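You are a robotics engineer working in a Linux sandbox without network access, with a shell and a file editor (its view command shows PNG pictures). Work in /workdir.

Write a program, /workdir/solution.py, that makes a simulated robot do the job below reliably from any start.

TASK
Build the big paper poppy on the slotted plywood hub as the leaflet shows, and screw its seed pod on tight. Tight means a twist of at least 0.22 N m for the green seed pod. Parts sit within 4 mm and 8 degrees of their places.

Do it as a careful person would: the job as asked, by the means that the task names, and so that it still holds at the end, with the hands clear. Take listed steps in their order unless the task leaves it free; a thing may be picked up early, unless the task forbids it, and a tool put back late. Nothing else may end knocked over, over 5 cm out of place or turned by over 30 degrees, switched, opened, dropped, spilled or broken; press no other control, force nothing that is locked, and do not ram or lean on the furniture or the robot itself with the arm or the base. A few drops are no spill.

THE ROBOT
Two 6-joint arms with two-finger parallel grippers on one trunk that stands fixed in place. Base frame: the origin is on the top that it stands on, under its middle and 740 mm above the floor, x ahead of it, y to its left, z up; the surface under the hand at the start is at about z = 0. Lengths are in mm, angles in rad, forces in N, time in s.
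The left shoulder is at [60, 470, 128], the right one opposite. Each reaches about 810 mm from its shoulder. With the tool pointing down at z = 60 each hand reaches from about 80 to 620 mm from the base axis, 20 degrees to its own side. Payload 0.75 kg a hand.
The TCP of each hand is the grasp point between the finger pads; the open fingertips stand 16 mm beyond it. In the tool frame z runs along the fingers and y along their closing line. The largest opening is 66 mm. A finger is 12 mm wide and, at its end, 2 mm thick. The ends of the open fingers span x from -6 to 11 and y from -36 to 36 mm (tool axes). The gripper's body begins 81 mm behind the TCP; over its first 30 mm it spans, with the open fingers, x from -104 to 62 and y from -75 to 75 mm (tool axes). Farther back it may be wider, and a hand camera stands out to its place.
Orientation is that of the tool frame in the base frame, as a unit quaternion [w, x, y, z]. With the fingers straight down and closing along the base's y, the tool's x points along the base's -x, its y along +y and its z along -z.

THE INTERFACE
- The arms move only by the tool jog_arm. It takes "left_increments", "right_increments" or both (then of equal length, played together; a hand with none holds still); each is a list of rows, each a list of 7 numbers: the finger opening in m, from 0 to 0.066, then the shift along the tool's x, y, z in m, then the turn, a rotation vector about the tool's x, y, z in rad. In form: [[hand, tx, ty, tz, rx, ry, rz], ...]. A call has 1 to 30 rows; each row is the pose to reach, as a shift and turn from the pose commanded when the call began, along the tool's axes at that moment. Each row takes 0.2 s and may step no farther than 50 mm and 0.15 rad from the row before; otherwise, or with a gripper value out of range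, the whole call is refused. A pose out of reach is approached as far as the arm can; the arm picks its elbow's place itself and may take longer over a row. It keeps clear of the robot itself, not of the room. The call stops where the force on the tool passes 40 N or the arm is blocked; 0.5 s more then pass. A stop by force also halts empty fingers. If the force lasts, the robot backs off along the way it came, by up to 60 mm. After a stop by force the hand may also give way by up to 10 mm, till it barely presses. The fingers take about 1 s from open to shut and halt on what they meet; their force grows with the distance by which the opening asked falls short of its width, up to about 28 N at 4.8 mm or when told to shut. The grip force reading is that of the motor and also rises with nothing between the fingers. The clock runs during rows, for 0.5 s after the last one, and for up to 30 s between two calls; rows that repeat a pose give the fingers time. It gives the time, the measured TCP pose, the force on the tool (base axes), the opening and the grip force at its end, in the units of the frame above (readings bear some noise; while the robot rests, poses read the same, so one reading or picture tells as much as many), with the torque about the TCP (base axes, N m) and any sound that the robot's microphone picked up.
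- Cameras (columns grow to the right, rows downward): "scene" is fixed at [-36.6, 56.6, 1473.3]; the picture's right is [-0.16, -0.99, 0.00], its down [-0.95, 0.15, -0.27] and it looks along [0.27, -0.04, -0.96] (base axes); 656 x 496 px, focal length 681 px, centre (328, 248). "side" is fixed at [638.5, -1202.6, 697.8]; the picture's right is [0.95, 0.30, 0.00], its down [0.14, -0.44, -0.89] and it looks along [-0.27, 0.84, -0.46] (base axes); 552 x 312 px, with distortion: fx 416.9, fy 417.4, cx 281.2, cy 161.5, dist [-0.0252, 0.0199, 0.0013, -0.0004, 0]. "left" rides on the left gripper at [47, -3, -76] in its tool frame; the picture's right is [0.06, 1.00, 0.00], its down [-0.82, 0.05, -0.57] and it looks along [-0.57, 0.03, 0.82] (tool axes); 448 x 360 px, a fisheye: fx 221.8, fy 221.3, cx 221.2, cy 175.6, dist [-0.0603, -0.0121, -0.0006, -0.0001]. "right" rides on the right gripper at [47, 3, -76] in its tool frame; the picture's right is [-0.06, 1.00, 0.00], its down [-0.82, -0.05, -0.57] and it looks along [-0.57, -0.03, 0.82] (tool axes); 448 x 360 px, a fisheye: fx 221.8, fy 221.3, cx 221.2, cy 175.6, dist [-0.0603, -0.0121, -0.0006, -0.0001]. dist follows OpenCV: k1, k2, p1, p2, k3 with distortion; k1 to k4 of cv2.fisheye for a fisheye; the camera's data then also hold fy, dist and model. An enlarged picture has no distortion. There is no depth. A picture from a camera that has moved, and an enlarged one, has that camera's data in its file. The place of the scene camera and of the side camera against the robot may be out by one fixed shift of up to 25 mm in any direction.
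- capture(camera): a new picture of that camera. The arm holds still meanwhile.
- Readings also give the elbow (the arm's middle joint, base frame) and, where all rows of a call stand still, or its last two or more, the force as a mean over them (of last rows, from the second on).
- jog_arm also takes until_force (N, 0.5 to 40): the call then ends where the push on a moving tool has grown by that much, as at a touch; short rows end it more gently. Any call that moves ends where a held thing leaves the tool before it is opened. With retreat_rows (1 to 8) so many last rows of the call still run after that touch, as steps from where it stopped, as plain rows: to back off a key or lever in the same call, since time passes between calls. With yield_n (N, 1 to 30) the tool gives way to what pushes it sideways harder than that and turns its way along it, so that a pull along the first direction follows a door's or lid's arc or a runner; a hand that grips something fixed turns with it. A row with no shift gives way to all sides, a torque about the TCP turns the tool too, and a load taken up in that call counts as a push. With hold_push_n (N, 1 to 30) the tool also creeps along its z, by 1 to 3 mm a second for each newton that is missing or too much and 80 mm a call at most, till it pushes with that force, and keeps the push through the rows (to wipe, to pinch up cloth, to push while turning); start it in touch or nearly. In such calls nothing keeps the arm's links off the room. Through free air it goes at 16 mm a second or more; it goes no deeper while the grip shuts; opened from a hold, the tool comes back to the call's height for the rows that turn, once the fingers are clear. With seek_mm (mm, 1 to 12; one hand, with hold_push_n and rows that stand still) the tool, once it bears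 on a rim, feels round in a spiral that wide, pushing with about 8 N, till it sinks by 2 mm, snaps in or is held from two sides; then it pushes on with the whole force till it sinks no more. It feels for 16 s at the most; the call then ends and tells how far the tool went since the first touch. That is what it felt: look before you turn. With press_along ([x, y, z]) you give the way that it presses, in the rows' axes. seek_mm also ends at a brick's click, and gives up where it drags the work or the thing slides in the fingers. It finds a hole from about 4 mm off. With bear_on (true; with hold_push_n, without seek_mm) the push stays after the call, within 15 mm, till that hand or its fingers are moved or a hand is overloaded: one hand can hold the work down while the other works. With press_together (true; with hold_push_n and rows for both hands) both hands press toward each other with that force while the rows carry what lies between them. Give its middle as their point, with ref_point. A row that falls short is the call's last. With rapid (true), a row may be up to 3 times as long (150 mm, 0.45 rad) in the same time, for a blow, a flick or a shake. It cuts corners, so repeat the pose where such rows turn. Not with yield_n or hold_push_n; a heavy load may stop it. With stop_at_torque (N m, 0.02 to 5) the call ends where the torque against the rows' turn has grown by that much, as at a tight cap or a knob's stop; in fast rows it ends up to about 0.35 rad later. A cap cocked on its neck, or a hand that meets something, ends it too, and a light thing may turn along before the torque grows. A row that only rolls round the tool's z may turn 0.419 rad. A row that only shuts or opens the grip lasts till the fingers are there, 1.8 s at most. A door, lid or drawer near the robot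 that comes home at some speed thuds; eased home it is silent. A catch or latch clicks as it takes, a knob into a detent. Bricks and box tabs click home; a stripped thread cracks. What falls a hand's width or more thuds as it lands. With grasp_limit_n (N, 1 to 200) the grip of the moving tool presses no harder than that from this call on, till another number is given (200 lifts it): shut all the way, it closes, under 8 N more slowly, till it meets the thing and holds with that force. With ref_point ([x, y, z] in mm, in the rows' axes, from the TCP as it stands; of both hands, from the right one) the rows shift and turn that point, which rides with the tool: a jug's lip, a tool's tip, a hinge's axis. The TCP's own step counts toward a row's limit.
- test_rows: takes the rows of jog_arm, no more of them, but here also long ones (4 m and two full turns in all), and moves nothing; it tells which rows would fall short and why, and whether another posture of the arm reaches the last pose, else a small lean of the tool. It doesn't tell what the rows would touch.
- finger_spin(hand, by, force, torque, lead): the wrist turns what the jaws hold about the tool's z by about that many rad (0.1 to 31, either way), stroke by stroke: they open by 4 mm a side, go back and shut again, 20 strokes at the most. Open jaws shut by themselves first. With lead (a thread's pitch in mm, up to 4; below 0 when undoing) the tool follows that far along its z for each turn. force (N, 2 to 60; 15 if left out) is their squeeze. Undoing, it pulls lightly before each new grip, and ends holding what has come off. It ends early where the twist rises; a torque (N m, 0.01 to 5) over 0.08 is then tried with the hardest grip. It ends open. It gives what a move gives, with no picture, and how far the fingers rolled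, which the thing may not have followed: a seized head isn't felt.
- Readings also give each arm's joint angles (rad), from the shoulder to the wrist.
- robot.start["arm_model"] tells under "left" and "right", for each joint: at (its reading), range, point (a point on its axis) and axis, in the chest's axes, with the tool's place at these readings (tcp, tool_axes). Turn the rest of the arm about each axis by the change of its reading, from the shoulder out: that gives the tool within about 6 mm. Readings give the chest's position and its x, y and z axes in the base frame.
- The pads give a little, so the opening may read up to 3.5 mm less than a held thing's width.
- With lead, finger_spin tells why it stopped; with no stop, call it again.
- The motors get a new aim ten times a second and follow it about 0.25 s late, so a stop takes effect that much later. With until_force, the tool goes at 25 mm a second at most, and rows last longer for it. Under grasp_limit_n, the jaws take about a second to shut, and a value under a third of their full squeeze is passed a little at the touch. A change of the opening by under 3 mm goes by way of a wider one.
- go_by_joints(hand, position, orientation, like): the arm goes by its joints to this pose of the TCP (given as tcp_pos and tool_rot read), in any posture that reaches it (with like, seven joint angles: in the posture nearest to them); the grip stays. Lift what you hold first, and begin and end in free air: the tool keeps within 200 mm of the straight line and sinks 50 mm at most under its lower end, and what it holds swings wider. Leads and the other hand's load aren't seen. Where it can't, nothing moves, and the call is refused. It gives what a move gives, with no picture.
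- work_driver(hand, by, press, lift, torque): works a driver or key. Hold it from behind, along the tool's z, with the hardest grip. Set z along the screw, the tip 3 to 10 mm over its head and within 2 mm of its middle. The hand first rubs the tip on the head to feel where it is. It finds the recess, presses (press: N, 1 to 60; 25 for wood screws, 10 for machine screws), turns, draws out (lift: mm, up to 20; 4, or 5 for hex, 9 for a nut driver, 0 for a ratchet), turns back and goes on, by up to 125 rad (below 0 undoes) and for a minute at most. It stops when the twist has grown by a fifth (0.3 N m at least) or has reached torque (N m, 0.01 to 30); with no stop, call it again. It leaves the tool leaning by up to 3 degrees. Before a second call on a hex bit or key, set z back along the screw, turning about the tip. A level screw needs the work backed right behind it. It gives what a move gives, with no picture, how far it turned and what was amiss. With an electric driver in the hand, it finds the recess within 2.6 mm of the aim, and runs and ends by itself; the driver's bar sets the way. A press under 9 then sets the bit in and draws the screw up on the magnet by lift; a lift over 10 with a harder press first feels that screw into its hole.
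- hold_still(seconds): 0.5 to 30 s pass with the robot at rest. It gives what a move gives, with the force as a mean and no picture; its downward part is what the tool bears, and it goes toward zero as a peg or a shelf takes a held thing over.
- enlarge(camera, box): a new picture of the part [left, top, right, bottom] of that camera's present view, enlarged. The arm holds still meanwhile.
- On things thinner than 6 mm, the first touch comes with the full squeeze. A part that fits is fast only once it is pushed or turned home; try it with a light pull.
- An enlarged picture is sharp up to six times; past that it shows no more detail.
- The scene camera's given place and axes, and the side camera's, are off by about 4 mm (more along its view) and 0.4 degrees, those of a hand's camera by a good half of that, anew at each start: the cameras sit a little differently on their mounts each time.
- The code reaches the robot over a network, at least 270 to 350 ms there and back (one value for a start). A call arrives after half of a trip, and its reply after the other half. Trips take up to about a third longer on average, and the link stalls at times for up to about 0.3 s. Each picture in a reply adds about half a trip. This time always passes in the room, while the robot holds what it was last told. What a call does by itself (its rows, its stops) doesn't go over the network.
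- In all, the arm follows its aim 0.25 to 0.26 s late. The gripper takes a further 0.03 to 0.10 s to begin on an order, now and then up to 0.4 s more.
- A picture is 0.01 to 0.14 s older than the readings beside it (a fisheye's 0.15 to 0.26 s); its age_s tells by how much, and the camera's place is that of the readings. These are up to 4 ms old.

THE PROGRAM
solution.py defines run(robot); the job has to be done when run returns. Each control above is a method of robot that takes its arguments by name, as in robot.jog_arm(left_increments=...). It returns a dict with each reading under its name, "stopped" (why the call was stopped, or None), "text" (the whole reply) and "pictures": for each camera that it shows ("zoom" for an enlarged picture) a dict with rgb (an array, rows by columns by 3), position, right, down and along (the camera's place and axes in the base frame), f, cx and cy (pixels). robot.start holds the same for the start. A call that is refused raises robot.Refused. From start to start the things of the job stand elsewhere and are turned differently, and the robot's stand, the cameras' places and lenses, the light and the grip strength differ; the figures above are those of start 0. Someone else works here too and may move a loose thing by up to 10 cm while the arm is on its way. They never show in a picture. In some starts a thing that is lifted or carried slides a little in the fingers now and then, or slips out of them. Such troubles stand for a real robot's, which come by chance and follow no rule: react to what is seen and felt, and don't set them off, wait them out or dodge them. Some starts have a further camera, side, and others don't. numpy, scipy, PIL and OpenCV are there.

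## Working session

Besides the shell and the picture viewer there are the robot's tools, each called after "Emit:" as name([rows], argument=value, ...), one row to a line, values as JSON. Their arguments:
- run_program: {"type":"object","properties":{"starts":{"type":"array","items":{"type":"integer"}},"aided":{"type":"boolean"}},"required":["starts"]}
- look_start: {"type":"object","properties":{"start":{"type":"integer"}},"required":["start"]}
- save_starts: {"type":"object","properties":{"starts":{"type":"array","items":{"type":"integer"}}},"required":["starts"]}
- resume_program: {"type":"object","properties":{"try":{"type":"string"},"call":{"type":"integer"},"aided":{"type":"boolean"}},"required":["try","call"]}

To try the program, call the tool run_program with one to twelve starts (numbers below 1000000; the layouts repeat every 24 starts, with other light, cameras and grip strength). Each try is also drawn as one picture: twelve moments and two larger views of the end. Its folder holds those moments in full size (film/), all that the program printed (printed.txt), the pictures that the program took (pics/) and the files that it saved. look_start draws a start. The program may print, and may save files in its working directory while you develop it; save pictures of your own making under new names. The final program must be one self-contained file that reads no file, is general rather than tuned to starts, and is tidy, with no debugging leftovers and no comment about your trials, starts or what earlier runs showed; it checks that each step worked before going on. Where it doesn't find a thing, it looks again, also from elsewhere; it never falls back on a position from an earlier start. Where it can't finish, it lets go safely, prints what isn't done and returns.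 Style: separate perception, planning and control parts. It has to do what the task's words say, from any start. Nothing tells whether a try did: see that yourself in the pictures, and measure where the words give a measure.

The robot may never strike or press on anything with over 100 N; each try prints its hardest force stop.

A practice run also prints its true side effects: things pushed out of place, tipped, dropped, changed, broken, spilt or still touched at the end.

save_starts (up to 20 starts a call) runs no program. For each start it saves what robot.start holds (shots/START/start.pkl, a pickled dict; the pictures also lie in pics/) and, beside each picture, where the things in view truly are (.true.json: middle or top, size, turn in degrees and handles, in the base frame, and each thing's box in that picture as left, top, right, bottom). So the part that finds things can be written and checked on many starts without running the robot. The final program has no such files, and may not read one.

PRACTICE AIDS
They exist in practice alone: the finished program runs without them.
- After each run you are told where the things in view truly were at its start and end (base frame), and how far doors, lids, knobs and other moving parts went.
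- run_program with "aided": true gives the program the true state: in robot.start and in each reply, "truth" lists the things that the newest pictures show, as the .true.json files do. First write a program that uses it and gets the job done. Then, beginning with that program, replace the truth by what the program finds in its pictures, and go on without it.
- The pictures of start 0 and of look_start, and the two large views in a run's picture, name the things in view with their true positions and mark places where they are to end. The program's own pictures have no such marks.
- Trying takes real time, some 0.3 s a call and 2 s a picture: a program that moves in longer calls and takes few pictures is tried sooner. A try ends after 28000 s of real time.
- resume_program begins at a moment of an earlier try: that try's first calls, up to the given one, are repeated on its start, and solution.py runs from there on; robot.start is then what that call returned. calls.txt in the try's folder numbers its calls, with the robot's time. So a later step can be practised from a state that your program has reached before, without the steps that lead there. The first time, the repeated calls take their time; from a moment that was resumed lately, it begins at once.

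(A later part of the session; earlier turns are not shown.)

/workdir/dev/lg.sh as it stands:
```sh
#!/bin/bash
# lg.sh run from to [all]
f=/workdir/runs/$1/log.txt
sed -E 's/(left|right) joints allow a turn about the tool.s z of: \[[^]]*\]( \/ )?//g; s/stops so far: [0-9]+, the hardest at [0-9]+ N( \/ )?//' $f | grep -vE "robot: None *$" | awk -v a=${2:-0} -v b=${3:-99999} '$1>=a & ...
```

Emit:
run_program(starts=[72,73,74,76,77,78,80,81,83,84,85,89], aided=true)

```text
start 72: the program ran to its end; ended at 1364 s after 711 calls; force stops 0; side effects: none; picture: runs/044_start72/film.png
truly, at the start (base frame, mm): slotted plywood hub middle [425.0, -102.0, 30.0], turned 90.0 degrees; large red petal middle [220.0, 317.0, 36.0], turned 104.0 degrees; large red petal middle [519.0, 356.0, 8.0], turned 90.0 degrees; large red petal middle [255.0, 175.0, 36.0], turned 104.0 degrees; large red petal middle [439.0, 183.0, 22.0], turned -162.0 degrees; small orange petal middle [271.0, -9.0, 9.0], turned -7.0 degrees; small orange petal middle [478.0, -261.0, 9.0], turned -78.0 degrees; small orange petal middle [50.0, -302.0, 9.0], turned -123.0 degrees; small orange petal middle [515.0, -406.0, 9.0], turned -104.0 degrees; black stamen ring middle [440.0, 27.0, 6.0], turned 145.0 degrees; green seed pod middle [180.0, -105.0, 15.0], turned -108.0 degrees; small petal board middle [354.0, -304.0, 14.0], turned -90.0 degrees; large petal board middle [334.0, 214.0, 14.0], turned -76.0 degrees; leaflet middle [682.0, 4.0, 133.0], turned -92.0 degrees
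truly, at the end (base frame, mm): slotted plywood hub middle [331.0, -17.0, 30.0], turned 79.0 degrees; large red petal middle [227.0, 3.0, 30.0], turned 169.0 degrees; large red petal middle [311.0, -121.0, 30.0], turned -101.0 degrees; large red petal middle [435.0, -39.0, 30.0], turned -11.0 degrees; large red petal middle [352.0, 86.0, 30.0], turned 79.0 degrees; small orange petal middle [371.0, -77.0, 49.0], turned -57.0 degrees; small orange petal middle [391.0, 22.0, 49.0], turned 34.0 degrees; small orange petal middle [272.0, -57.0, 49.0], turned -146.0 degrees; small orange petal middle [292.0, 42.0, 49.0], turned 124.0 degrees; black stamen ring middle [332.0, -18.0, 44.0], turned -45.0 degrees; green seed pod middle [331.0, -17.0, 65.0], turned 45.0 degrees
1363 The poppy is built, and its seed pod has borne a twist of 0.48 N m.

start 73: the program ran to its end; ended at 1272 s after 660 calls; force stops 0; side effects: none; picture: runs/044_start73/film.png
truly, at the start (base frame, mm): slotted plywood hub middle [301.0, -71.0, 30.0], turned -94.0 degrees; large red petal middle [236.0, 356.0, 14.0], turned -69.0 degrees; large red petal middle [470.0, 410.0, 8.0], turned 18.0 degrees; large red petal middle [285.0, 194.0, 36.0], turned 90.0 degrees; large red petal middle [481.0, 105.0, 20.0], turned 151.0 degrees; small orange petal middle [229.0, -281.0, 15.0], turned -43.0 degrees; small orange petal middle [507.0, -54.0, 9.0], turned 113.0 degrees; small orange petal middle [285.0, -414.0, 53.0], turned -90.0 degrees; small orange petal middle [460.0, -476.0, 9.0], turned 41.0 degrees; black stamen ring middle [101.0, -31.0, 6.0], turned 11.0 degrees; green seed pod middle [140.0, -152.0, 15.0], turned -105.0 degrees; large petal board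 middle [371.0, 213.0, 14.0], turned -90.0 degrees; small petal board middle [354.0, -304.0, 14.0], turned -90.0 degrees; leaflet middle [702.0, -70.0, 133.0], turned -91.0 degrees
truly, at the end (base frame, mm): slotted plywood hub middle [288.0, -25.0, 30.0], turned -121.0 degrees; large red petal middle [233.0, -116.0, 30.0], turned -121.0 degrees; large red petal middle [197.0, 29.0, 30.0], turned 149.0 degrees; large red petal middle [379.0, -79.0, 30.0], turned -31.0 degrees; large red petal middle [342.0, 66.0, 30.0], turned 59.0 degrees; small orange petal middle [270.0, 45.0, 49.0], turned 104.0 degrees; small orange petal middle [305.0, -94.0, 49.0], turned -76.0 degrees; small orange petal middle [357.0, -8.0, 49.0], turned 14.0 degrees; small orange petal middle [218.0, -42.0, 49.0], turned -166.0 degrees; black stamen ring middle [288.0, -25.0, 44.0], turned -143.0 degrees; green seed pod middle [288.0, -25.0, 65.0], turned 30.0 degrees
1272 The poppy is built, and its seed pod has borne a twist of 0.42 N m.

start 74: the program ran to its end; ended at 1525 s after 837 calls; force stops 0; side effects: none; picture: runs/044_start74/film.png
truly, at the start (base frame, mm): slotted plywood hub middle [360.0, 73.0, 30.0], turned -99.0 degrees; large red petal middle [269.0, 499.0, 8.0], turned 179.0 degrees; large red petal middle [434.0, 496.0, 8.0], turned -96.0 degrees; large red petal middle [285.0, 294.0, 36.0], turned 90.0 degrees; large red petal middle [457.0, 294.0, 36.0], turned 90.0 degrees; small orange petal middle [123.0, 89.0, 9.0], turned -140.0 degrees; small orange petal middle [458.0, -148.0, 26.0], turned -173.0 degrees; small orange petal middle [339.0, -445.0, 9.0], turned -121.0 degrees; small orange petal middle [156.0,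 -270.0, 9.0], turned -126.0 degrees; black stamen ring middle [149.0, 320.0, 6.0], turned -33.0 degrees; green seed pod middle [502.0, -4.0, 15.0], turned -96.0 degrees; small petal board middle [407.0, -211.0, 14.0], turned -84.0 degrees; large petal board middle [371.0, 313.0, 14.0], turned -90.0 degrees; leaflet middle [683.0, 13.0, 133.0], turned -82.0 degrees
truly, at the end (base frame, mm): slotted plywood hub middle [280.0, 0.0, 30.0], turned -98.0 degrees; large red petal middle [175.0, 15.0, 30.0], turned 172.0 degrees; large red petal middle [385.0, -16.0, 30.0], turned -8.0 degrees; large red petal middle [265.0, -105.0, 30.0], turned -98.0 degrees; large red petal middle [296.0, 104.0, 30.0], turned 82.0 degrees; small orange petal middle [338.0, 42.0, 49.0], turned 36.0 degrees; small orange petal middle [322.0, -58.0, 49.0], turned -53.0 degrees; small orange petal middle [222.0, -43.0, 49.0], turned -144.0 degrees; small orange petal middle [238.0, 57.0, 49.0], turned 127.0 degrees; black stamen ring middle [281.0, 0.0, 44.0], turned -164.0 degrees; green seed pod middle [280.0, 0.0, 65.0], turned 92.0 degrees
677 Setback: the small petal can't be lined up.
934 Setback: the small petal can't be lined up.
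991 Setback: the small petal can't be fitted as it sits in the fingers.
1525 The poppy is built, and its seed pod has borne a twist of 0.47 N m.

start 76: the program ran to its end; ended at 1064 s after 559 calls; force stops 0; side effects: none; picture: runs/044_start76/film.png
truly, at the start (base frame, mm): slotted plywood hub middle [347.0, 2.0, 30.0], turned -90.0 degrees; large red petal middle [285.0, 305.0, 20.0], turned 57.0 degrees; large red petal middle [586.0, 476.0, 8.0], turned 143.0 degrees; large red petal middle [163.0, -14.0, 8.0], turned -36.0 degrees; large red petal middle [493.0, 217.0, 18.0], turned -167.0 degrees; small orange petal middle [446.0, -159.0, 12.0], turned -52.0 degrees; small orange petal middle [474.0, -35.0, 9.0], turned -180.0 degrees; small orange petal middle [294.0, -371.0, 11.0], turned 30.0 degrees; small orange petal middle [466.0, -433.0, 9.0], turned 144.0 degrees; black stamen ring middle [511.0, 69.0, 6.0], turned -162.0 degrees; green seed pod middle [221.0, -214.0, 15.0], turned -157.0 degrees; small petal board middle [354.0, -254.0, 14.0], turned -90.0 degrees; large petal board middle [408.0, 253.0, 14.0], turned -88.0 degrees; leaflet middle [704.0, -14.0, 133.0], turned -93.0 degrees
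truly, at the end (base frame, mm): slotted plywood hub middle [249.0, -10.0, 30.0], turned -55.0 degrees; large red petal middle [310.0, -97.0, 30.0], turned -55.0 degrees; large red petal middle [188.0, 76.0, 30.0], turned 125.0 degrees; large red petal middle [162.0, -71.0, 30.0], turned -145.0 degrees; large red petal middle [336.0, 50.0, 30.0], turned 35.0 degrees; small orange petal middle [179.0, 3.0, 49.0], turned 170.0 degrees; small orange petal middle [319.0, -23.0, 49.0], turned -10.0 degrees; small orange petal middle [262.0, 60.0, 49.0], turned 80.0 degrees; small orange petal middle [236.0, -81.0, 49.0], turned -100.0 degrees; black stamen ring middle [249.0, -10.0, 44.0], turned -73.0 degrees; green seed pod middle [249.0, -10.0, 65.0], turned 46.0 degrees
1064 The poppy is built, and its seed pod has borne a twist of 0.41 N m.

start 77: the program ran to its end; ended at 1450 s after 827 calls; force stops 0; side effects: none; picture: runs/044_start77/film.png
truly, at the start (base frame, mm): slotted plywood hub middle [468.0, -26.0, 30.0], turned -11.0 degrees; large red petal middle [255.0, 377.0, 8.0], turned 108.0 degrees; large red petal middle [455.0, 413.0, 8.0], turned 55.0 degrees; large red petal middle [150.0, 183.0, 8.0], turned -139.0 degrees; large red petal middle [457.0, 194.0, 36.0], turned 90.0 degrees; small orange petal middle [96.0, -247.0, 9.0], turned -67.0 degrees; small orange petal middle [451.0, -210.0, 24.0], turned -109.0 degrees; small orange petal middle [272.0, -473.0, 9.0], turned 45.0 degrees; small orange petal middle [413.0, -510.0, 9.0], turned -82.0 degrees; black stamen ring middle [178.0, 11.0, 6.0], turned 108.0 degrees; green seed pod middle [295.0, 7.0, 15.0], turned -52.0 degrees; small petal board middle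 [367.0, -299.0, 14.0], turned -90.0 degrees; large petal board middle [371.0, 213.0, 14.0], turned -90.0 degrees; leaflet middle [683.0, 39.0, 133.0], turned -91.0 degrees
truly, at the end (base frame, mm): slotted plywood hub middle [233.0, -16.0, 30.0], turned 18.0 degrees; large red petal middle [132.0, -48.0, 30.0], turned -162.0 degrees; large red petal middle [265.0, -117.0, 30.0], turned -72.0 degrees; large red petal middle [201.0, 85.0, 30.0], turned 108.0 degrees; large red petal middle [334.0, 17.0, 30.0], turned 18.0 degrees; small orange petal middle [169.0, 16.0, 49.0], turned 155.0 degrees; small orange petal middle [297.0, -48.0, 49.0], turned -27.0 degrees; small orange petal middle [200.0, -79.0, 49.0], turned -117.0 degrees; small orange petal middle [266.0, 48.0, 49.0], turned 62.0 degrees; black stamen ring middle [233.0, -15.0, 44.0], turned -56.0 degrees; green seed pod middle [233.0, -16.0, 65.0], turned 107.0 degrees
1380 Setback: the seed pod won't screw down.
1449 The poppy is built, and its seed pod has borne a twist of 0.30 N m.

start 78: the program ran to its end; ended at 1073 s after 569 calls; force stops 0; side effects: none; picture: runs/044_start78/film.png
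truly, at the start (base frame, mm): slotted plywood hub middle [407.0, -68.0, 30.0], turned -77.0 degrees; large red petal middle [301.0, 495.0, 8.0], turned -46.0 degrees; large red petal middle [570.0, 367.0, 8.0], turned -87.0 degrees; large red petal middle [252.0, 237.0, 36.0], turned 92.0 degrees; large red petal middle [449.0, 156.0, 18.0], turned 89.0 degrees; small orange petal middle [287.0, -243.0, 53.0], turned -96.0 degrees; small orange petal middle [124.0, -236.0, 9.0], turned -93.0 degrees; small orange petal middle [326.0, -399.0, 9.0], turned 177.0 degrees; small orange petal middle [490.0, -292.0, 9.0], turned -62.0 degrees; black stamen ring middle [165.0, 1.0, 6.0], turned -81.0 degrees; green seed pod middle [263.0, -101.0, 15.0], turned -55.0 degrees; small petal board middle [354.0, -268.0, 14.0], turned -96.0 degrees; large petal board middle [337.0, 258.0, 14.0], turned -88.0 degrees; leaflet middle [646.0, 45.0, 133.0], turned -90.0 degrees
truly, at the end (base frame, mm): slotted plywood hub middle [320.0, -9.0, 30.0], turned -49.0 degrees; large red petal middle [250.0, 70.0, 30.0], turned 131.0 degrees; large red petal middle [241.0, -80.0, 30.0], turned -139.0 degrees; large red petal middle [390.0, -89.0, 30.0], turned -49.0 degrees; large red petal middle [400.0, 60.0, 30.0], turned 41.0 degrees; small orange petal middle [391.0, -14.0, 49.0], turned -4.0 degrees; small orange petal middle [325.0, 62.0, 49.0], turned 86.0 degrees; small orange petal middle [249.0, -5.0, 49.0], turned 176.0 degrees; small orange petal middle [315.0, -81.0, 49.0], turned -94.0 degrees; black stamen ring middle [320.0, -9.0, 44.0], turned 139.0 degrees; green seed pod middle [320.0, -9.0, 65.0], turned 151.0 degrees
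1072 The poppy is built, and its seed pod has borne a twist of 0.48 N m.

start 80: the program ran to its end; ended at 1244 s after 675 calls; force stops 0; side effects: none; picture: runs/044_start80/film.png
truly, at the start (base frame, mm): slotted plywood hub middle [387.0, 98.0, 30.0], turned -97.0 degrees; large red petal middle [268.0, 530.0, 8.0], turned 11.0 degrees; large red petal middle [573.0, 411.0, 8.0], turned 22.0 degrees; large red petal middle [0.0, 176.0, 8.0], turned 176.0 degrees; large red petal middle [396.0, 277.0, 17.0], turned 171.0 degrees; small orange petal middle [97.0, -126.0, 9.0], turned 109.0 degrees; small orange petal middle [425.0, -68.0, 9.0], turned -86.0 degrees; small orange petal middle [279.0, -368.0, 9.0], turned 41.0 degrees; small orange petal middle [444.0, -333.0, 9.0], turned -34.0 degrees; black stamen ring middle [229.0, 129.0, 6.0], turned 44.0 degrees; green seed pod middle [193.0, -18.0, 15.0], turned 30.0 degrees; large petal board middle [321.0, 313.0, 14.0], turned -90.0 degrees; small petal board middle [233.0, -185.0, 14.0], turned -79.0 degrees; leaflet middle [636.0, 35.0, 133.0], turned -92.0 degrees
truly, at the end (base frame, mm): slotted plywood hub middle [235.0, 73.0, 30.0], turned -92.0 degrees; large red petal middle [341.0, 68.0, 30.0], turned -2.0 degrees; large red petal middle [240.0, 178.0, 30.0], turned 88.0 degrees; large red petal middle [129.0, 77.0, 30.0], turned 178.0 degrees; large red petal middle [230.0, -33.0, 30.0], turned -92.0 degrees; small orange petal middle [182.0, 25.0, 49.0], turned -138.0 degrees; small orange petal middle [187.0, 126.0, 49.0], turned 133.0 degrees; small orange petal middle [283.0, 20.0, 49.0], turned -48.0 degrees; small orange petal middle [288.0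, 121.0, 49.0], turned 42.0 degrees; black stamen ring middle [235.0, 73.0, 44.0], turned -139.0 degrees; green seed pod middle [235.0, 73.0, 65.0], turned -105.0 degrees
1244 The poppy is built, and its seed pod has borne a twist of 0.43 N m.

start 81: the program ran to its end; ended at 1166 s after 640 calls; force stops 0; side effects: none; picture: runs/044_start81/film.png
truly, at the start (base frame, mm): slotted plywood hub middle [379.0, -145.0, 30.0], turned 9.0 degrees; large red petal middle [120.0, 285.0, 8.0], turned -128.0 degrees; large red petal middle [635.0, 228.0, 8.0], turned -41.0 degrees; large red petal middle [238.0, 70.0, 12.0], turned 84.0 degrees; large red petal middle [450.0, 73.0, 36.0], turned 88.0 degrees; small orange petal middle [74.0, -240.0, 9.0], turned 81.0 degrees; small orange petal middle [436.0, -351.0, 53.0], turned -88.0 degrees; small orange petal middle [325.0, -616.0, 9.0], turned -93.0 degrees; small orange petal middle [522.0, -523.0, 9.0], turned -79.0 degrees; black stamen ring middle [221.0, -176.0, 6.0], turned 111.0 degrees; green seed pod middle [120.0, -1.0, 15.0], turned 79.0 degrees; large petal board middle [365.0, 96.0, 14.0], turned -92.0 degrees; small petal board middle [368.0, -372.0, 14.0], turned -88.0 degrees; leaflet middle [712.0, -230.0, 133.0], turned -88.0 degrees
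truly, at the end (base frame, mm): slotted plywood hub middle [399.0, -144.0, 30.0], turned 56.0 degrees; large red petal middle [339.0, -231.0, 30.0], turned -124.0 degrees; large red petal middle [487.0, -203.0, 30.0], turned -34.0 degrees; large red petal middle [458.0, -56.0, 30.0], turned 56.0 degrees; large red petal middle [312.0, -84.0, 30.0], turned 146.0 degrees; small orange petal middle [412.0, -214.0, 49.0], turned -79.0 degrees; small orange petal middle [386.0, -73.0, 49.0], turned 100.0 degrees; small orange petal middle [329.0, -157.0, 49.0], turned -169.0 degrees; small orange petal middle [469.0, -131.0, 49.0], turned 11.0 degrees; black stamen ring middle [399.0, -143.0, 44.0], turned -15.0 degrees; green seed pod middle [399.0, -144.0, 65.0], turned -29.0 degrees
1166 The poppy is built, and its seed pod has borne a twist of 0.44 N m.

start 83: the program ran to its end; ended at 1198 s after 610 calls; force stops 0; side effects: none; picture: runs/044_start83/film.png
truly, at the start (base frame, mm): slotted plywood hub middle [474.0, 87.0, 30.0], turned -78.0 degrees; large red petal middle [191.0, 617.0, 8.0], turned 83.0 degrees; large red petal middle [525.0, 617.0, 8.0], turned 92.0 degrees; large red petal middle [203.0, 296.0, 36.0], turned 104.0 degrees; large red petal middle [477.0, 304.0, 8.0], turned -3.0 degrees; small orange petal middle [266.0, -65.0, 19.0], turned -5.0 degrees; small orange petal middle [423.0, -86.0, 53.0], turned -90.0 degrees; small orange petal middle [269.0, -270.0, 9.0], turned -95.0 degrees; small orange petal middle [431.0, -326.0, 9.0], turned -26.0 degrees; black stamen ring middle [215.0, 120.0, 6.0], turned -124.0 degrees; green seed pod middle [106.0, -27.0, 15.0], turned 116.0 degrees; small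 petal board middle [354.0, -104.0, 14.0], turned -90.0 degrees; large petal board middle [282.0, 335.0, 14.0], turned -76.0 degrees; leaflet middle [709.0, 170.0, 133.0], turned -89.0 degrees
truly, at the end (base frame, mm): slotted plywood hub middle [488.0, -333.0, 30.0], turned -48.0 degrees; large red petal middle [418.0, -254.0, 30.0], turned 132.0 degrees; large red petal middle [409.0, -403.0, 30.0], turned -138.0 degrees; large red petal middle [559.0, -411.0, 30.0], turned -48.0 degrees; large red petal middle [567.0, -262.0, 30.0], turned 42.0 degrees; small orange petal middle [417.0, -328.0, 49.0], turned 177.0 degrees; small orange petal middle [492.0, -261.0, 49.0], turned 87.0 degrees; small orange petal middle [559.0, -337.0, 49.0], turned -3.0 degrees; small orange petal middle [484.0, -404.0, 49.0], turned -93.0 degrees; black stamen ring middle [488.0, -332.0, 44.0], turned 124.0 degrees; green seed pod middle [488.0, -333.0, 65.0], turned -37.0 degrees
1197 The poppy is built, and its seed pod has borne a twist of 0.40 N m.

start 84: the program ran to its end; ended at 1103 s after 609 calls; force stops 0; side effects: none; picture: runs/044_start84/film.png
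truly, at the start (base frame, mm): slotted plywood hub middle [361.0, 194.0, 30.0], turned -8.0 degrees; large red petal middle [224.0, 593.0, 8.0], turned 175.0 degrees; large red petal middle [431.0, 527.0, 10.0], turned -9.0 degrees; large red petal middle [252.0, 377.0, 36.0], turned 91.0 degrees; large red petal middle [424.0, 381.0, 36.0], turned 91.0 degrees; small orange petal middle [136.0, 152.0, 9.0], turned 80.0 degrees; small orange petal middle [541.0, -219.0, 9.0], turned 50.0 degrees; small orange petal middle [218.0, -273.0, 9.0], turned 23.0 degrees; small orange petal middle [180.0, -25.0, 9.0], turned 160.0 degrees; black stamen ring middle [227.0, 248.0, 6.0], turned 84.0 degrees; green seed pod middle [199.0, -170.0, 15.0], turned -73.0 degrees; small petal board middle [354.0, -104.0, 14.0], turned -90.0 degrees; large petal board middle [338.0, 398.0, 14.0], turned -89.0 degrees; leaflet middle [666.0, 190.0, 133.0], turned -90.0 degrees
truly, at the end (base frame, mm): slotted plywood hub middle [239.0, 75.0, 30.0], turned -4.0 degrees; large red petal middle [344.0, 67.0, 30.0], turned -4.0 degrees; large red petal middle [230.0, -31.0, 30.0], turned -94.0 degrees; large red petal middle [247.0, 180.0, 30.0], turned 86.0 degrees; large red petal middle [133.0, 83.0, 30.0], turned 176.0 degrees; small orange petal middle [285.0, 20.0, 49.0], turned -50.0 degrees; small orange petal middle [184.0, 28.0, 49.0], turned -140.0 degrees; small orange petal middle [293.0, 121.0, 49.0], turned 40.0 degrees; small orange petal middle [193.0, 129.0, 49.0], turned 130.0 degrees; black stamen ring middle [239.0, 75.0, 44.0], turned -104.0 degrees; green seed pod middle [239.0, 75.0, 65.0], turned 149.0 degrees
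1103 The poppy is built, and its seed pod has borne a twist of 0.40 N m.

start 85: the program ran to its end; ended at 1205 s after 642 calls; force stops 0; side effects: none; picture: runs/044_start85/film.png
truly, at the start (base frame, mm): slotted plywood hub middle [415.0, -7.0, 30.0], turned -12.0 degrees; large red petal middle [261.0, 505.0, 8.0], turned 85.0 degrees; large red petal middle [478.0, 470.0, 8.0], turned -28.0 degrees; large red petal middle [235.0, 244.0, 36.0], turned 90.0 degrees; large red petal middle [422.0, 227.0, 18.0], turned -167.0 degrees; small orange petal middle [10.0, -247.0, 9.0], turned 145.0 degrees; small orange petal middle [492.0, -245.0, 9.0], turned 47.0 degrees; small orange petal middle [121.0, -10.0, 9.0], turned 171.0 degrees; small orange petal middle [323.0, -522.0, 9.0], turned -63.0 degrees; black stamen ring middle [275.0, 106.0, 6.0], turned 57.0 degrees; green seed pod middle [179.0, -123.0, 15.0], turned 13.0 degrees; small petal board middle [304.0, -254.0, 14.0], turned -90.0 degrees; large petal board middle [321.0, 263.0, 14.0], turned -90.0 degrees; leaflet middle [647.0, 51.0, 133.0], turned -89.0 degrees
truly, at the end (base frame, mm): slotted plywood hub middle [338.0, 22.0, 30.0], turned -40.0 degrees; large red petal middle [257.0, 90.0, 30.0], turned 140.0 degrees; large red petal middle [271.0, -60.0, 30.0], turned -130.0 degrees; large red petal middle [420.0, -46.0, 30.0], turned -40.0 degrees; large red petal middle [406.0, 103.0, 30.0], turned 50.0 degrees; small orange petal middle [332.0, 93.0, 49.0], turned 95.0 degrees; small orange petal middle [410.0, 28.0, 49.0], turned 5.0 degrees; small orange petal middle [267.0, 15.0, 49.0], turned -175.0 degrees; small orange petal middle [344.0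, -50.0, 49.0], turned -85.0 degrees; black stamen ring middle [339.0, 21.0, 44.0], turned -69.0 degrees; green seed pod middle [338.0, 22.0, 65.0], turned 140.0 degrees
1204 The poppy is built, and its seed pod has borne a twist of 0.36 N m.

start 89: the program ran to its end; ended at 1072 s after 573 calls; force stops 0; side effects: none; picture: runs/044_start89/film.png
truly, at the start (base frame, mm): slotted plywood hub middle [355.0, -1.0, 30.0], turned -176.0 degrees; large red petal middle [234.0, 505.0, 8.0], turned 53.0 degrees; large red petal middle [537.0, 503.0, 8.0], turned 74.0 degrees; large red petal middle [301.0, 253.0, 36.0], turned 74.0 degrees; large red petal middle [466.0, 207.0, 36.0], turned 74.0 degrees; small orange petal middle [173.0, 1.0, 9.0], turned -70.0 degrees; small orange petal middle [509.0, -176.0, 9.0], turned -65.0 degrees; small orange petal middle [126.0, -283.0, 23.0], turned 71.0 degrees; small orange petal middle [525.0, -368.0, 9.0], turned -102.0 degrees; black stamen ring middle [142.0, 233.0, 6.0], turned 138.0 degrees; green seed pod middle [511.0, 43.0, 15.0], turned -74.0 degrees; small petal board middle [245.0, -223.0, 14.0], turned -118.0 degrees; large petal board middle [389.0, 248.0, 14.0], turned -106.0 degrees; leaflet middle [712.0, 49.0, 133.0], turned -89.0 degrees
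truly, at the end (base frame, mm): slotted plywood hub middle [352.0, 16.0, 30.0], turned -173.0 degrees; large red petal middle [365.0, -89.0, 30.0], turned -83.0 degrees; large red petal middle [457.0, 29.0, 30.0], turned 7.0 degrees; large red petal middle [339.0, 121.0, 30.0], turned 97.0 degrees; large red petal middle [247.0, 4.0, 30.0], turned -173.0 degrees; small orange petal middle [397.0, 72.0, 49.0], turned 52.0 degrees; small orange petal middle [296.0, 60.0, 49.0], turned 142.0 degrees; small orange petal middle [308.0, -40.0, 49.0], turned -128.0 degrees; small orange petal middle [408.0, -28.0, 49.0], turned -38.0 degrees; black stamen ring middle [352.0, 17.0, 44.0], turned -37.0 degrees; green seed pod middle [352.0, 16.0, 65.0], turned 84.0 degrees
1071 The poppy is built, and its seed pod has borne a twist of 0.34 N m.
```

```bash
cd /workdir/dev; ./lg.sh 044_start77 1080 1460 | grep -v "close_in\|SURVEY\|PLAN\|robot:" | cut -c1-170 | tail -90
```

```text
1188   bear_down [242.  -29.8  74.8] [ 0.3 -2.5 14.8]
1190   roll 0.16 (0.03,) {} stopped False j6 -2.54 Mz 0.36 [ 0.8  1.7 14.4] z 72.72
1191   bear_down [241.7 -29.8  72.7] [-0.1 -3.2 17.1]
1193   roll 0.16 (0.03,) {} stopped False j6 -2.40 Mz 0.37 [ 1.1  2.2 12.8] z 66.27
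1198   pod height 0.36 [242.8 -31.1 -1.2 | yaw -7.4 tilt 0.0] T[244.0 -31.0 50.0 | yaw 99.0 tilt 0.0]
1202   gap 32.80 19.70
1203   bear_down [241.8 -32.6  77.6] [-0.8 -2.9 15.6]
1205   roll 2.75 (0.1, 1.25) {'stop_at_torque': 0.16} stopped True j6 -2.65 Mz -0.16 [ 0.3  1.9 -0.1] z 75.44
1207   bear_down [241.7 -32.7  75.2] [-0.1 -0.6 16. ]
1209   roll 0.16 (0.03,) {} stopped False j6 -2.51 Mz 0.27 [-0.2  0.3 15.4] z 73.02
1211   bear_down [241.1 -32.5  72.9] [-0.6 -1.  17.3]
1213   roll 0.16 (0.03,) {} stopped False j6 -2.37 Mz 0.18 [ 0.8 -1.  13.6] z 67.42
1214   bear_down [240.7 -33.1  67.4] [ 0.  -2.3 18.7]
1216   roll 0.16 (0.03,) {} stopped False j6 -2.23 Mz 0.38 [ 0.9 -1.4 17.4] z 65.44
1221   pod height 0.10 [241.8 -25.5 -0.9 | yaw -4.8 tilt 0.0] T[243.0 -26.0 50.0 | yaw 96.0 tilt 0.0]
1231   gap 32.80 19.20
1232   bear_down [241.9 -25.8  78.5] [ 0.3  1.1 16.9]
1234   roll 2.75 (0.1, 1.25) {'stop_at_torque': 0.16} stopped True j6 -2.59 Mz -0.17 [1.3 2.4 0.5] z 75.90
1236   bear_down [242.1 -26.   75.7] [ 0.6  1.2 17.8]
1238   roll 0.16 (0.03,) {} stopped False j6 -2.45 Mz 0.32 [ 0.9 -0.1 13.7] z 73.67
1240   bear_down [241.8 -26.3  73.6] [-0.3  2.  18. ]
1242   roll 0.16 (0.03,) {} stopped False j6 -2.30 Mz 0.18 [ 0.3  0.1 13.4] z 70.16
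1243   bear_down [241.2 -26.4  70.1] [ 0.7  0.1 20.1]
1245   roll 0.16 (0.03,) {} stopped False j6 -2.16 Mz 0.34 [ 1.4  1.8 17.6] z 65.05
1250   pod height 0.22 [240.9 -19.6 -1.1 | yaw -3.3 tilt 0.0] T[242.0 -20.0 50.0 | yaw 91.0 tilt 0.0]
1255   gap 32.60 20.20
1256   bear_down [240.2 -19.8  76.6] [-0.1  0.3 13.2]
1257   roll 2.75 (0.1, 1.25) {'stop_at_torque': 0.16} stopped True j6 -2.71 Mz -0.19 [1.3 1.7 0.5] z 75.00
1260   bear_down [239.7 -20.1  74.9] [ 0.  -2.2 14.5]
1262   roll 0.16 (0.03,) {} stopped False j6 -2.57 Mz 0.25 [ 1.1  2.6 13. ] z 72.41
1263   bear_down [239.7 -20.2  72.3] [ 0.5  1.7 17.2]
1265   roll 0.16 (0.03,) {} stopped False j6 -2.43 Mz 0.37 [ 1.3  1.5 11.4] z 66.77
1270   pod height 0.23 [240.4 -20.9 -1.1 | yaw -0.5 tilt 0.0] T[241.0 -21.0 50.0 | yaw 94.0 tilt 0.0]
1274   gap 32.70 20.50
1275   bear_down [240.2 -22.   78.2] [ 1.3  0.1 15.8]
1277   roll 2.75 (0.1, 1.25) {'stop_at_torque': 0.16} stopped True j6 -2.72 Mz -0.10 [1.  1.5 0. ] z 77.01
1279   bear_down [240.2 -21.9  76.9] [-0.7 -0.9 15.9]
1281   roll 0.16 (0.03,) {} stopped False j6 -2.57 Mz 0.30 [ 0.3 -0.1 13.3] z 74.78
1283   bear_down [240.1 -22.2  74.7] [-0.2 -1.3 16.2]
1285   roll 0.16 (0.03,) {} stopped False j6 -2.43 Mz 0.32 [ 1.1  0.6 15.9] z 71.77
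1286   bear_down [239.9 -22.2  71.6] [ 1.1  1.3 20. ]
1288   roll 0.16 (0.03,) {} stopped False j6 -2.29 Mz 0.32 [ 0.9 -0.2 12.7] z 65.22
1293   pod height 0.19 [239.0 -14.9 -1.1 | yaw 3.3 tilt 0.0] T[240.0 -15.0 50.0 | yaw 94.0 tilt 0.0]
1297   gap 32.50 19.80
1298   bear_down [238.6 -15.2  77.3] [-0.9 -1.8 15. ]
1300   roll 2.75 (0.1, 1.25) {'stop_at_torque': 0.16} stopped True j6 -2.70 Mz -0.13 [0.4 1.5 0.2] z 75.46
1302   bear_down [238.5 -15.8  75.3] [-0.2 -2.4 15.7]
1304   roll 0.16 (0.03,) {} stopped False j6 -2.56 Mz 0.36 [ 0.6 -1.5 13.2] z 72.64
1306   bear_down [238.3 -15.9  72.6] [ 1.9  3.  16.8]
1308   roll 0.16 (0.03,) {} stopped False j6 -2.42 Mz 0.20 [ 1.6  1.2 14. ] z 66.84
1312   pod height 0.41 [238.5 -16.8 -1.3 | yaw 8.1 tilt 0.0] T[239.0 -17.0 50.0 | yaw 99.0 tilt 0.0]
1319   gap 32.40 20.00
1320   bear_down [238.3 -16.5  76.9] [-0.3 -1.8 15.4]
1322   roll 2.75 (0.1, 1.25) {'stop_at_torque': 0.16} stopped True j6 -2.69 Mz -0.07 [ 0.2  0.  -0.3] z 75.47
1324   bear_down [238.2 -17.2  75.4] [ 0.8  0.8 16.8]
1326   roll 0.16 (0.03,) {} stopped False j6 -2.55 Mz 0.35 [ 0.4 -0.8 12.3] z 72.85
1327   bear_down [238.  -17.3  72.8] [-0.4 -0.7 16.7]
1329   roll 0.16 (0.03,) {} stopped False j6 -2.40 Mz 0.18 [ 0.8  3.4 12.3] z 67.32
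1331   bear_down [237.2 -18.4  67.2] [ 1.6  2.4 20.3]
1333   roll 0.16 (0.03,) {} stopped False j6 -2.26 Mz 0.51 [-0.8 -2.8 15.9] z 64.58
1338   pod height 0.27 [234.6 -11.1 -1.3 | yaw 9.6 tilt 0.0] T[236.0 -11.0 50.0 | yaw 99.0 tilt 0.0]
1342   gap 32.70 19.90
1343   bear_down [234.2 -12.6  76.7] [ 0.3  0.  14.1]
1345   roll 2.75 (0.1, 1.25) {'stop_at_torque': 0.16} stopped True j6 -2.58 Mz -0.15 [0.5 2.4 0.4] z 74.21
1347   bear_down [234.  -12.8  74.1] [-0.6 -1.8 16.7]
1349   roll 0.16 (0.03,) {} stopped False j6 -2.43 Mz 0.27 [ 1.7  2.1 13.4] z 71.76
1351   bear_down [233.6 -12.6  71.7] [-0.7 -0.1 16.5]
1353   roll 0.16 (0.03,) {} stopped False j6 -2.29 Mz 0.45 [ 0.7 -0.1 12.1] z 66.18
1357   pod height 0.44 [235.4 -13.0 -1.3 | yaw 11.2 tilt 0.0] T[236.0 -13.0 50.0 | yaw 101.0 tilt 0.0]
1362   gap 32.70 20.30
1363   bear_down [234.8 -13.4  76.9] [-1.1 -2.4 16.9]
1365   roll 2.75 (0.1, 1.25) {'stop_at_torque': 0.16} stopped True j6 -2.65 Mz -0.12 [0.6 2.6 1.2] z 74.54
1367   bear_down [235.  -13.4  74.5] [-0.5 -1.6 15.7]
1369   roll 0.16 (0.03,) {} stopped False j6 -2.51 Mz 0.28 [ 2.2  1.7 13.7] z 71.85
1371   bear_down [234.7 -13.6  71.8] [ 0.4  1.3 18.4]
1373   roll 0.16 (0.03,) {} stopped False j6 -2.36 Mz 0.41 [ 1.5  1.6 13.2] z 66.26
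1377   pod height 0.44 [235.3 -13.7 -1.5 | yaw 14.5 tilt 0.0] T[236.0 -14.0 50.0 | yaw 104.0 tilt 0.0]
1380 PRINT Setback: the seed pod won't screw down.
1382 STEP call 796 fitted ['0', '1', '2', '3', '4', '5', '6', '7', 'pod', 'ring']
1410   pod height 0.85 [235.3 -13.7 -1.1 | yaw 14.6 tilt 0.0] T[236.0 -14.0 50.0 | yaw 104.0 tilt 0.0]
1416   sink [234.8 -14.8  78.8] [0.6 1.2 1.7]
1419   gap 32.60 19.90
1420   bear_down [234.5 -13.8  77.8] [-0.4 -1.  13.9]
1422   roll 2.75 (0.1, 1.25) {'stop_at_torque': 0.16} stopped True j6 -2.68 Mz -0.16 [ 0.7  2.3 -0.1] z 76.20
1424   bear_down [232.8 -15.   76. ] [ 0.2  1.1 13.9]
1426   roll 0.16 (0.03,) {} stopped False j6 -2.53 Mz 0.27 [ 0.3  0.  14.2] z 73.95
1428   bear_down [232.8 -15.   73.8] [ 0.8 -1.7 17.3]
1430   roll 0.16 (0.03,) {} stopped False j6 -2.39 Mz 0.40 [ 0.8  1.5 12.7] z 70.77
1434   pod height 0.45 [232.1 -15.5 -1.4 | yaw 17.3 tilt 0.0] T[233.0 -16.0 50.0 | yaw 107.0 tilt 0.0]
1449 PRINT The poppy is built, and its seed pod has borne a twist of 0.30 N m.
```

```bash
cd /workdir/dev; ./lg.sh 044_start74 600 1000 | grep -v "SURVEY\|robot:" | cut -c1-180 | head -100
```

```text
 607 PLAN fit right small [187.1 -220.1 3.9 | yaw -126.0 tilt 41.0]->3 [261.3 23.8 4.1 | yaw 127.0 tilt 0.0] cost 1.4 lean 20
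 618   inspected [191.6 -217.5 1.7 | yaw -124.6 tilt 40.4] T[192.0 -220.4 3.3 | yaw -126.0 tilt 41.0]
 618 PLAN fit right small [191.6 -217.5 1.7 | yaw -124.6 tilt 40.4]->3 [261.3 23.8 4.1 | yaw 127.0 tilt 0.0] cost 1.5 lean 20
 627   close_in [1.0, 1.0, 0.2] [0.9, 0.1, 0.2]
 629   sink [ 179.  -237.9   31. ] [1.1 0.9 1.7]
 630   gap 14.90 33.10
 637   grip True (0.1 -1.1 -0.6 deg, -1.19 -0.29 -1.36 mm) T[250.3 35.9 33.0 | yaw 125.0 tilt 2.0] [248.2 39.9 31.6 | yaw 126.5 tilt 0.8]
 637   offset [21.3  2.4 26.9] kin [20.   0.6 27.5]
 645   close_in [-0.5, 0.6, 1.3] [0.4, -0.1, -0.2]
 645   offset [ 1.5  1.9 19.3] kin [-0.5 -0.4 19.9]
 651   close_in [-1.4, 0.4, 0.9] [0.2, 0.5, -0.9]
 651   offset [ 1.7  1.4 19.2] kin [ 0.5 -0.2 19.2]
 662   close_in [1.3, -1.6, 2.2] [-1.2, 0.3, -0.0] [-0.3, 0.9, -0.4] [0.9, -0.7, -0.6] [0.3, 0.6, -0.7]
 662   offset [ 1.4  1.6 18.4] kin [ 0.2 -0.8 19.1]
 674   close_in [-0.2, 0.6, 0.2] [0.2, -1.0, -0.2] [-1.4, -0.1, -0.2] [1.0, 0.4, 0.8] [-0.5, 0.6, -0.8]
 674   offset [ 2.4  1.8 19.3] kin [ 0.8  0.1 19.3]
 677   close_in [0.4, 0.2, 0.9]
 677   offset [ 1.6  2.3 19.8] kin [-0.  -0.5 20.8]
 677 PRINT Setback: the small petal can't be lined up.
 683   grip True (0.3 0.3 0.7 deg, -0.23 0.15 0.24 mm) T[145.3 -197.3 48.4 | yaw 139.0 tilt 42.0] [147.4 -195.2 47.1 | yaw 140.3 tilt 40.7]
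 683   onward (None, array([ 148., -194.])) grip (0.3 0.3 0.7 deg, -0.23 0.15 0.24 mm)
 687   close_in [0.6, 0.3, -0.3]
 689   sink [ 128.  -177.3   32.3] [0.7 0.1 4. ]
 689   let go  [0.7 0.1 4. ]
 695 STEP call 378 fitted ['0', '1', '2', '4', '6']
 704 PLAN fit right small [524.5 -147.5 3.9 | yaw -177.0 tilt 41.0]->7 [294.3 -20.5 4.2 | yaw -53.1 tilt 0.0] cost 0.6 lean 12
 715   inspected [519.4 -135.2 20.0 | yaw -172.5 tilt 43.3] T[519.1 -140.5 26.7 | yaw -173.0 tilt 47.0]
 715 PLAN fit right small [519.4 -135.2 20.0 | yaw -172.5 tilt 43.3]->7 [294.3 -20.5 4.2 | yaw -53.1 tilt 0.0] cost 0.6 lean 12
 723   close_in [0.6, -0.3, -0.6]
 724   sink [ 492.6 -138.2   52.3] [0.5 1.2 2.3]
 726   gap 14.90 33.00
 737   grip True (-0.1 4.1 -0.1 deg, 3.23 -0.36 -8.96 mm) T[309.8 -40.6 38.4 | yaw -54.0 tilt 5.0] [308.1 -36.6 38.7 | yaw -52.8 tilt 4.7]
 737   offset [21.9  1.1 33.6] kin [20.8  2.1 35.1]
 737   onward (7, array([294., -21.])) grip (-0.1 4.1 -0.1 deg, 3.23 -0.36 -8.96 mm)
 741   grip True (0.0 -0.2 0.3 deg, 0.10 0.03 -0.14 mm) T[305.0 -40.6 55.5 | yaw -54.0 tilt 0.0] [303.5 -35.8 53.9 | yaw -52.6 tilt 0.1]
 741   offset [19.2 -1.9 50.3] kin [17.9 -1.4 49.5]
 754   close_in [2.3, -1.3, 0.7] [1.0, -0.6, 0.6] [-1.0, 0.3, -1.7] [0.3, -1.0, 0.1] [0.4, 1.5, -1.0]
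 754   offset [-0.3  0.5 19.4] kin [-1.2  1.2 19.4]
 757   sink [-0.6  0.9  8.7] [0.3 1.4 1.4]
 760   bear_down [-0.4  0.9 -0.1] [-0.2  3.5 11.9]
 761   bear_down [-0.2  0.8 -0.1] [ 0.  -0.3 12.1]
 761   let go [-0.2  0.8 -0.1] [ 0.  -0.3 12.1]
 765   confirm 7 (-0.2 0.3 -0.0 deg, 0.36 -0.29 0.56 mm) T[295.3 -24.2 5.6 | yaw -54.0 tilt 4.0]
 765 STEP call 420 fitted ['0', '1', '2', '4', '6', '7']
 774 PLAN fit right small [365.4 -392.8 3.9 | yaw -120.0 tilt 41.0]->5 [255.0 -15.2 3.9 | yaw -142.9 tilt 0.0] cost 0.7 lean 12
 779   inspected [372.5 -388.0 2.3 | yaw -119.5 tilt 40.3] T[370.6 -392.5 3.3 | yaw -121.0 tilt 41.0]
 779 PLAN fit right small [372.5 -388.0 2.3 | yaw -119.5 tilt 40.3]->5 [255.0 -15.2 3.9 | yaw -142.9 tilt 0.0] cost 0.7 lean 12
 791   close_in [1.7, 0.9, 0.5] [-0.3, 1.5, 2.5] [0.1, 0.2, -0.4]
 792   sink [ 359.9 -410.4   30.1] [ 0.1 -0.6  2.8]
 794   gap 15.00 32.70
 807   grip True (-0.0 1.0 -0.1 deg, -2.50 -0.31 -1.78 mm) T[241.1 -31.7 38.0 | yaw -145.0 tilt 2.0] [240.0 -28.7 37.6 | yaw -143.4 tilt 0.6]
 807   offset [22.2  2.2 32.1] kin [20.   2.4 33.9]
 821   close_in [2.7, 1.0, -0.5] [1.1, 0.4, -1.1] [0.3, -1.0, 0.5] [-1.6, 0.5, 0.2] [-0.9, 1.0, -0.6]
 821   offset [ 2.7 -1.6 19.1] kin [ 0.3 -1.7 18.9]
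 824   close_in [0.5, 0.1, -0.1]
 824   offset [ 1.9  0.3 20. ] kin [-0.7  0.2 19.8]
 830   close_in [0.5, 0.5, 0.7] [-0.5, -0.2, 0.3]
 830   offset [ 3.3 -0.2 20.7] kin [ 0.7 -0.2 20.6]
 839   close_in [0.7, 0.2, -0.9] [-0.7, 0.3, 0.6] [0.5, 0.3, 0.4] [-0.0, -0.6, -0.0]
 839   offset [ 3.2  0.2 19.3] kin [ 0.3  0.4 19.8]
 844   close_in [-1.1, -1.4, -0.8] [0.4, 0.3, 0.4]
 844   offset [ 2.3 -0.  20.1] kin [-0.6 -0.1 20.3]
 848   sink [-0.8 -1.1 11.1] [ 1.3 -1.1  5.4]
 851   bear_down [-0.2 -0.9 -1.3] [-1.2 -3.3 11.4]
 852   bear_down [ 0.  -0.9 -1.3] [ 0.8 -0.9 13.8]
 852   let go [ 0.  -0.9 -1.3] [ 0.8 -0.9 13.8]
 856   confirm 5 (-0.4 -0.4 -0.1 deg, 0.80 -0.22 0.19 mm) T[256.8 -18.3 5.6 | yaw -144.0 tilt 4.0]
 856 STEP call 474 fitted ['0', '1', '2', '4', '5', '6', '7']
 869 PLAN fit right small [148.0 -194.4 3.9 | yaw 140.0 tilt 41.0]->3 [259.4 24.1 4.0 | yaw 127.1 tilt 0.0] cost 1.1 lean 12
 878   inspected [146.4 -193.3 1.2 | yaw 140.1 tilt 39.9] T[146.2 -196.2 3.3 | yaw 139.0 tilt 41.0]
 878 PLAN fit right small [146.4 -193.3 1.2 | yaw 140.1 tilt 39.9]->3 [259.4 24.1 4.0 | yaw 127.1 tilt 0.0] cost 1.1 lean 12
 887   close_in [1.3, -0.0, 0.3] [0.5, 0.8, -0.4]
 889   sink [ 127.3 -177.8   30.9] [-0.1  0.2  1.5]
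 890   gap 15.10 33.00
 896   grip True (0.1 -1.6 -1.6 deg, -0.19 -0.33 -1.82 mm) T[248.9 34.4 40.0 | yaw 126.0 tilt 2.0] [246.8 38.4 38.9 | yaw 126.4 tilt 0.8]
 896   offset [20.7  3.6 33.6] kin [19.2  1.9 34.7]
 906   close_in [0.8, -0.9, 0.6] [-0.9, -1.3, -3.3] [0.0, -0.3, 0.6]
 906   offset [ 1.3  1.7 20.4] kin [-0.3  0.1 20.6]
 914   close_in [-0.4, 1.1, -0.6] [0.0, 1.7, 0.9] [-0.4, -0.3, -0.3]
 914   offset [ 1.4  2.  19.7] kin [ 0.   0.5 19.8]
 919   close_in [-0.5, -1.3, 1.5] [0.2, 0.4, -0.5]
 919   offset [ 1.7  1.1 19.4] kin [ 0.  -0.6 19.6]
 923   close_in [0.2, -0.1, -0.4]
 923   offset [ 1.5  1.6 19.2] kin [-0.  -0.2 19.6]
 934   close_in [-0.7, -0.6, 0.9] [1.1, 0.7, 0.4] [-1.0, 0.4, 0.2] [0.4, -0.7, 0.2] [-0.4, 1.7, 0.2]
 934   offset [ 2.9  1.1 20. ] kin [ 1.4 -0.4 20.1]
 934 PRINT Setback: the small petal can't be lined up.
 942   grip True (0.2 4.6 1.8 deg, -2.11 0.13 0.05 mm) T[153.5 -182.0 47.7 | yaw 162.0 tilt 47.0] [155.4 -181.2 46.6 | yaw 162.6 tilt 45.2]
 942   onward (None, array([ 155., -182.])) grip (0.2 4.6 1.8 deg, -2.11 0.13 0.05 mm)
 946   close_in [0.4, 0.2, -0.5]
 948   sink [ 129.9 -173.7   33.5] [1.2 0.9 4. ]
 948   let go  [1.2 0.9 4. ]
 953 STEP call 531 fitted ['0', '1', '2', '4', '5', '6', '7']
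 963 PLAN fit right small [155.3 -181.7 3.9 | yaw 160.0 tilt 41.0]->3 [259.8 24.2 4.2 | yaw 127.0 tilt 0.0] cost 1.5 lean 4
 971   inspected [152.6 -182.4 1.0 | yaw 159.2 tilt 40.0] T[153.2 -185.0 3.3 | yaw 159.0 tilt 41.0]
 971 PLAN fit right small [152.6 -182.4 1.0 | yaw 159.2 tilt 40.0]->3 [259.8 24.2 4.2 | yaw 127.0 tilt 0.0] cost 1.5 lean 4
 981   close_in [0.5, 1.5, 2.9] [0.9, -0.1, -1.2]
 983   sink [ 128.8 -174.3   30.1] [0.4 0.2 1.4]
 984   gap 14.80 33.70
 991   grip True (0.2 36.9 0.5 deg, -10.97 -0.30 -0.79 mm) T[252.8 25.7 45.1 | yaw 126.0 tilt 38.0] [252.2 29.5 45.5 | yaw 127.7 tilt 37.2]
```

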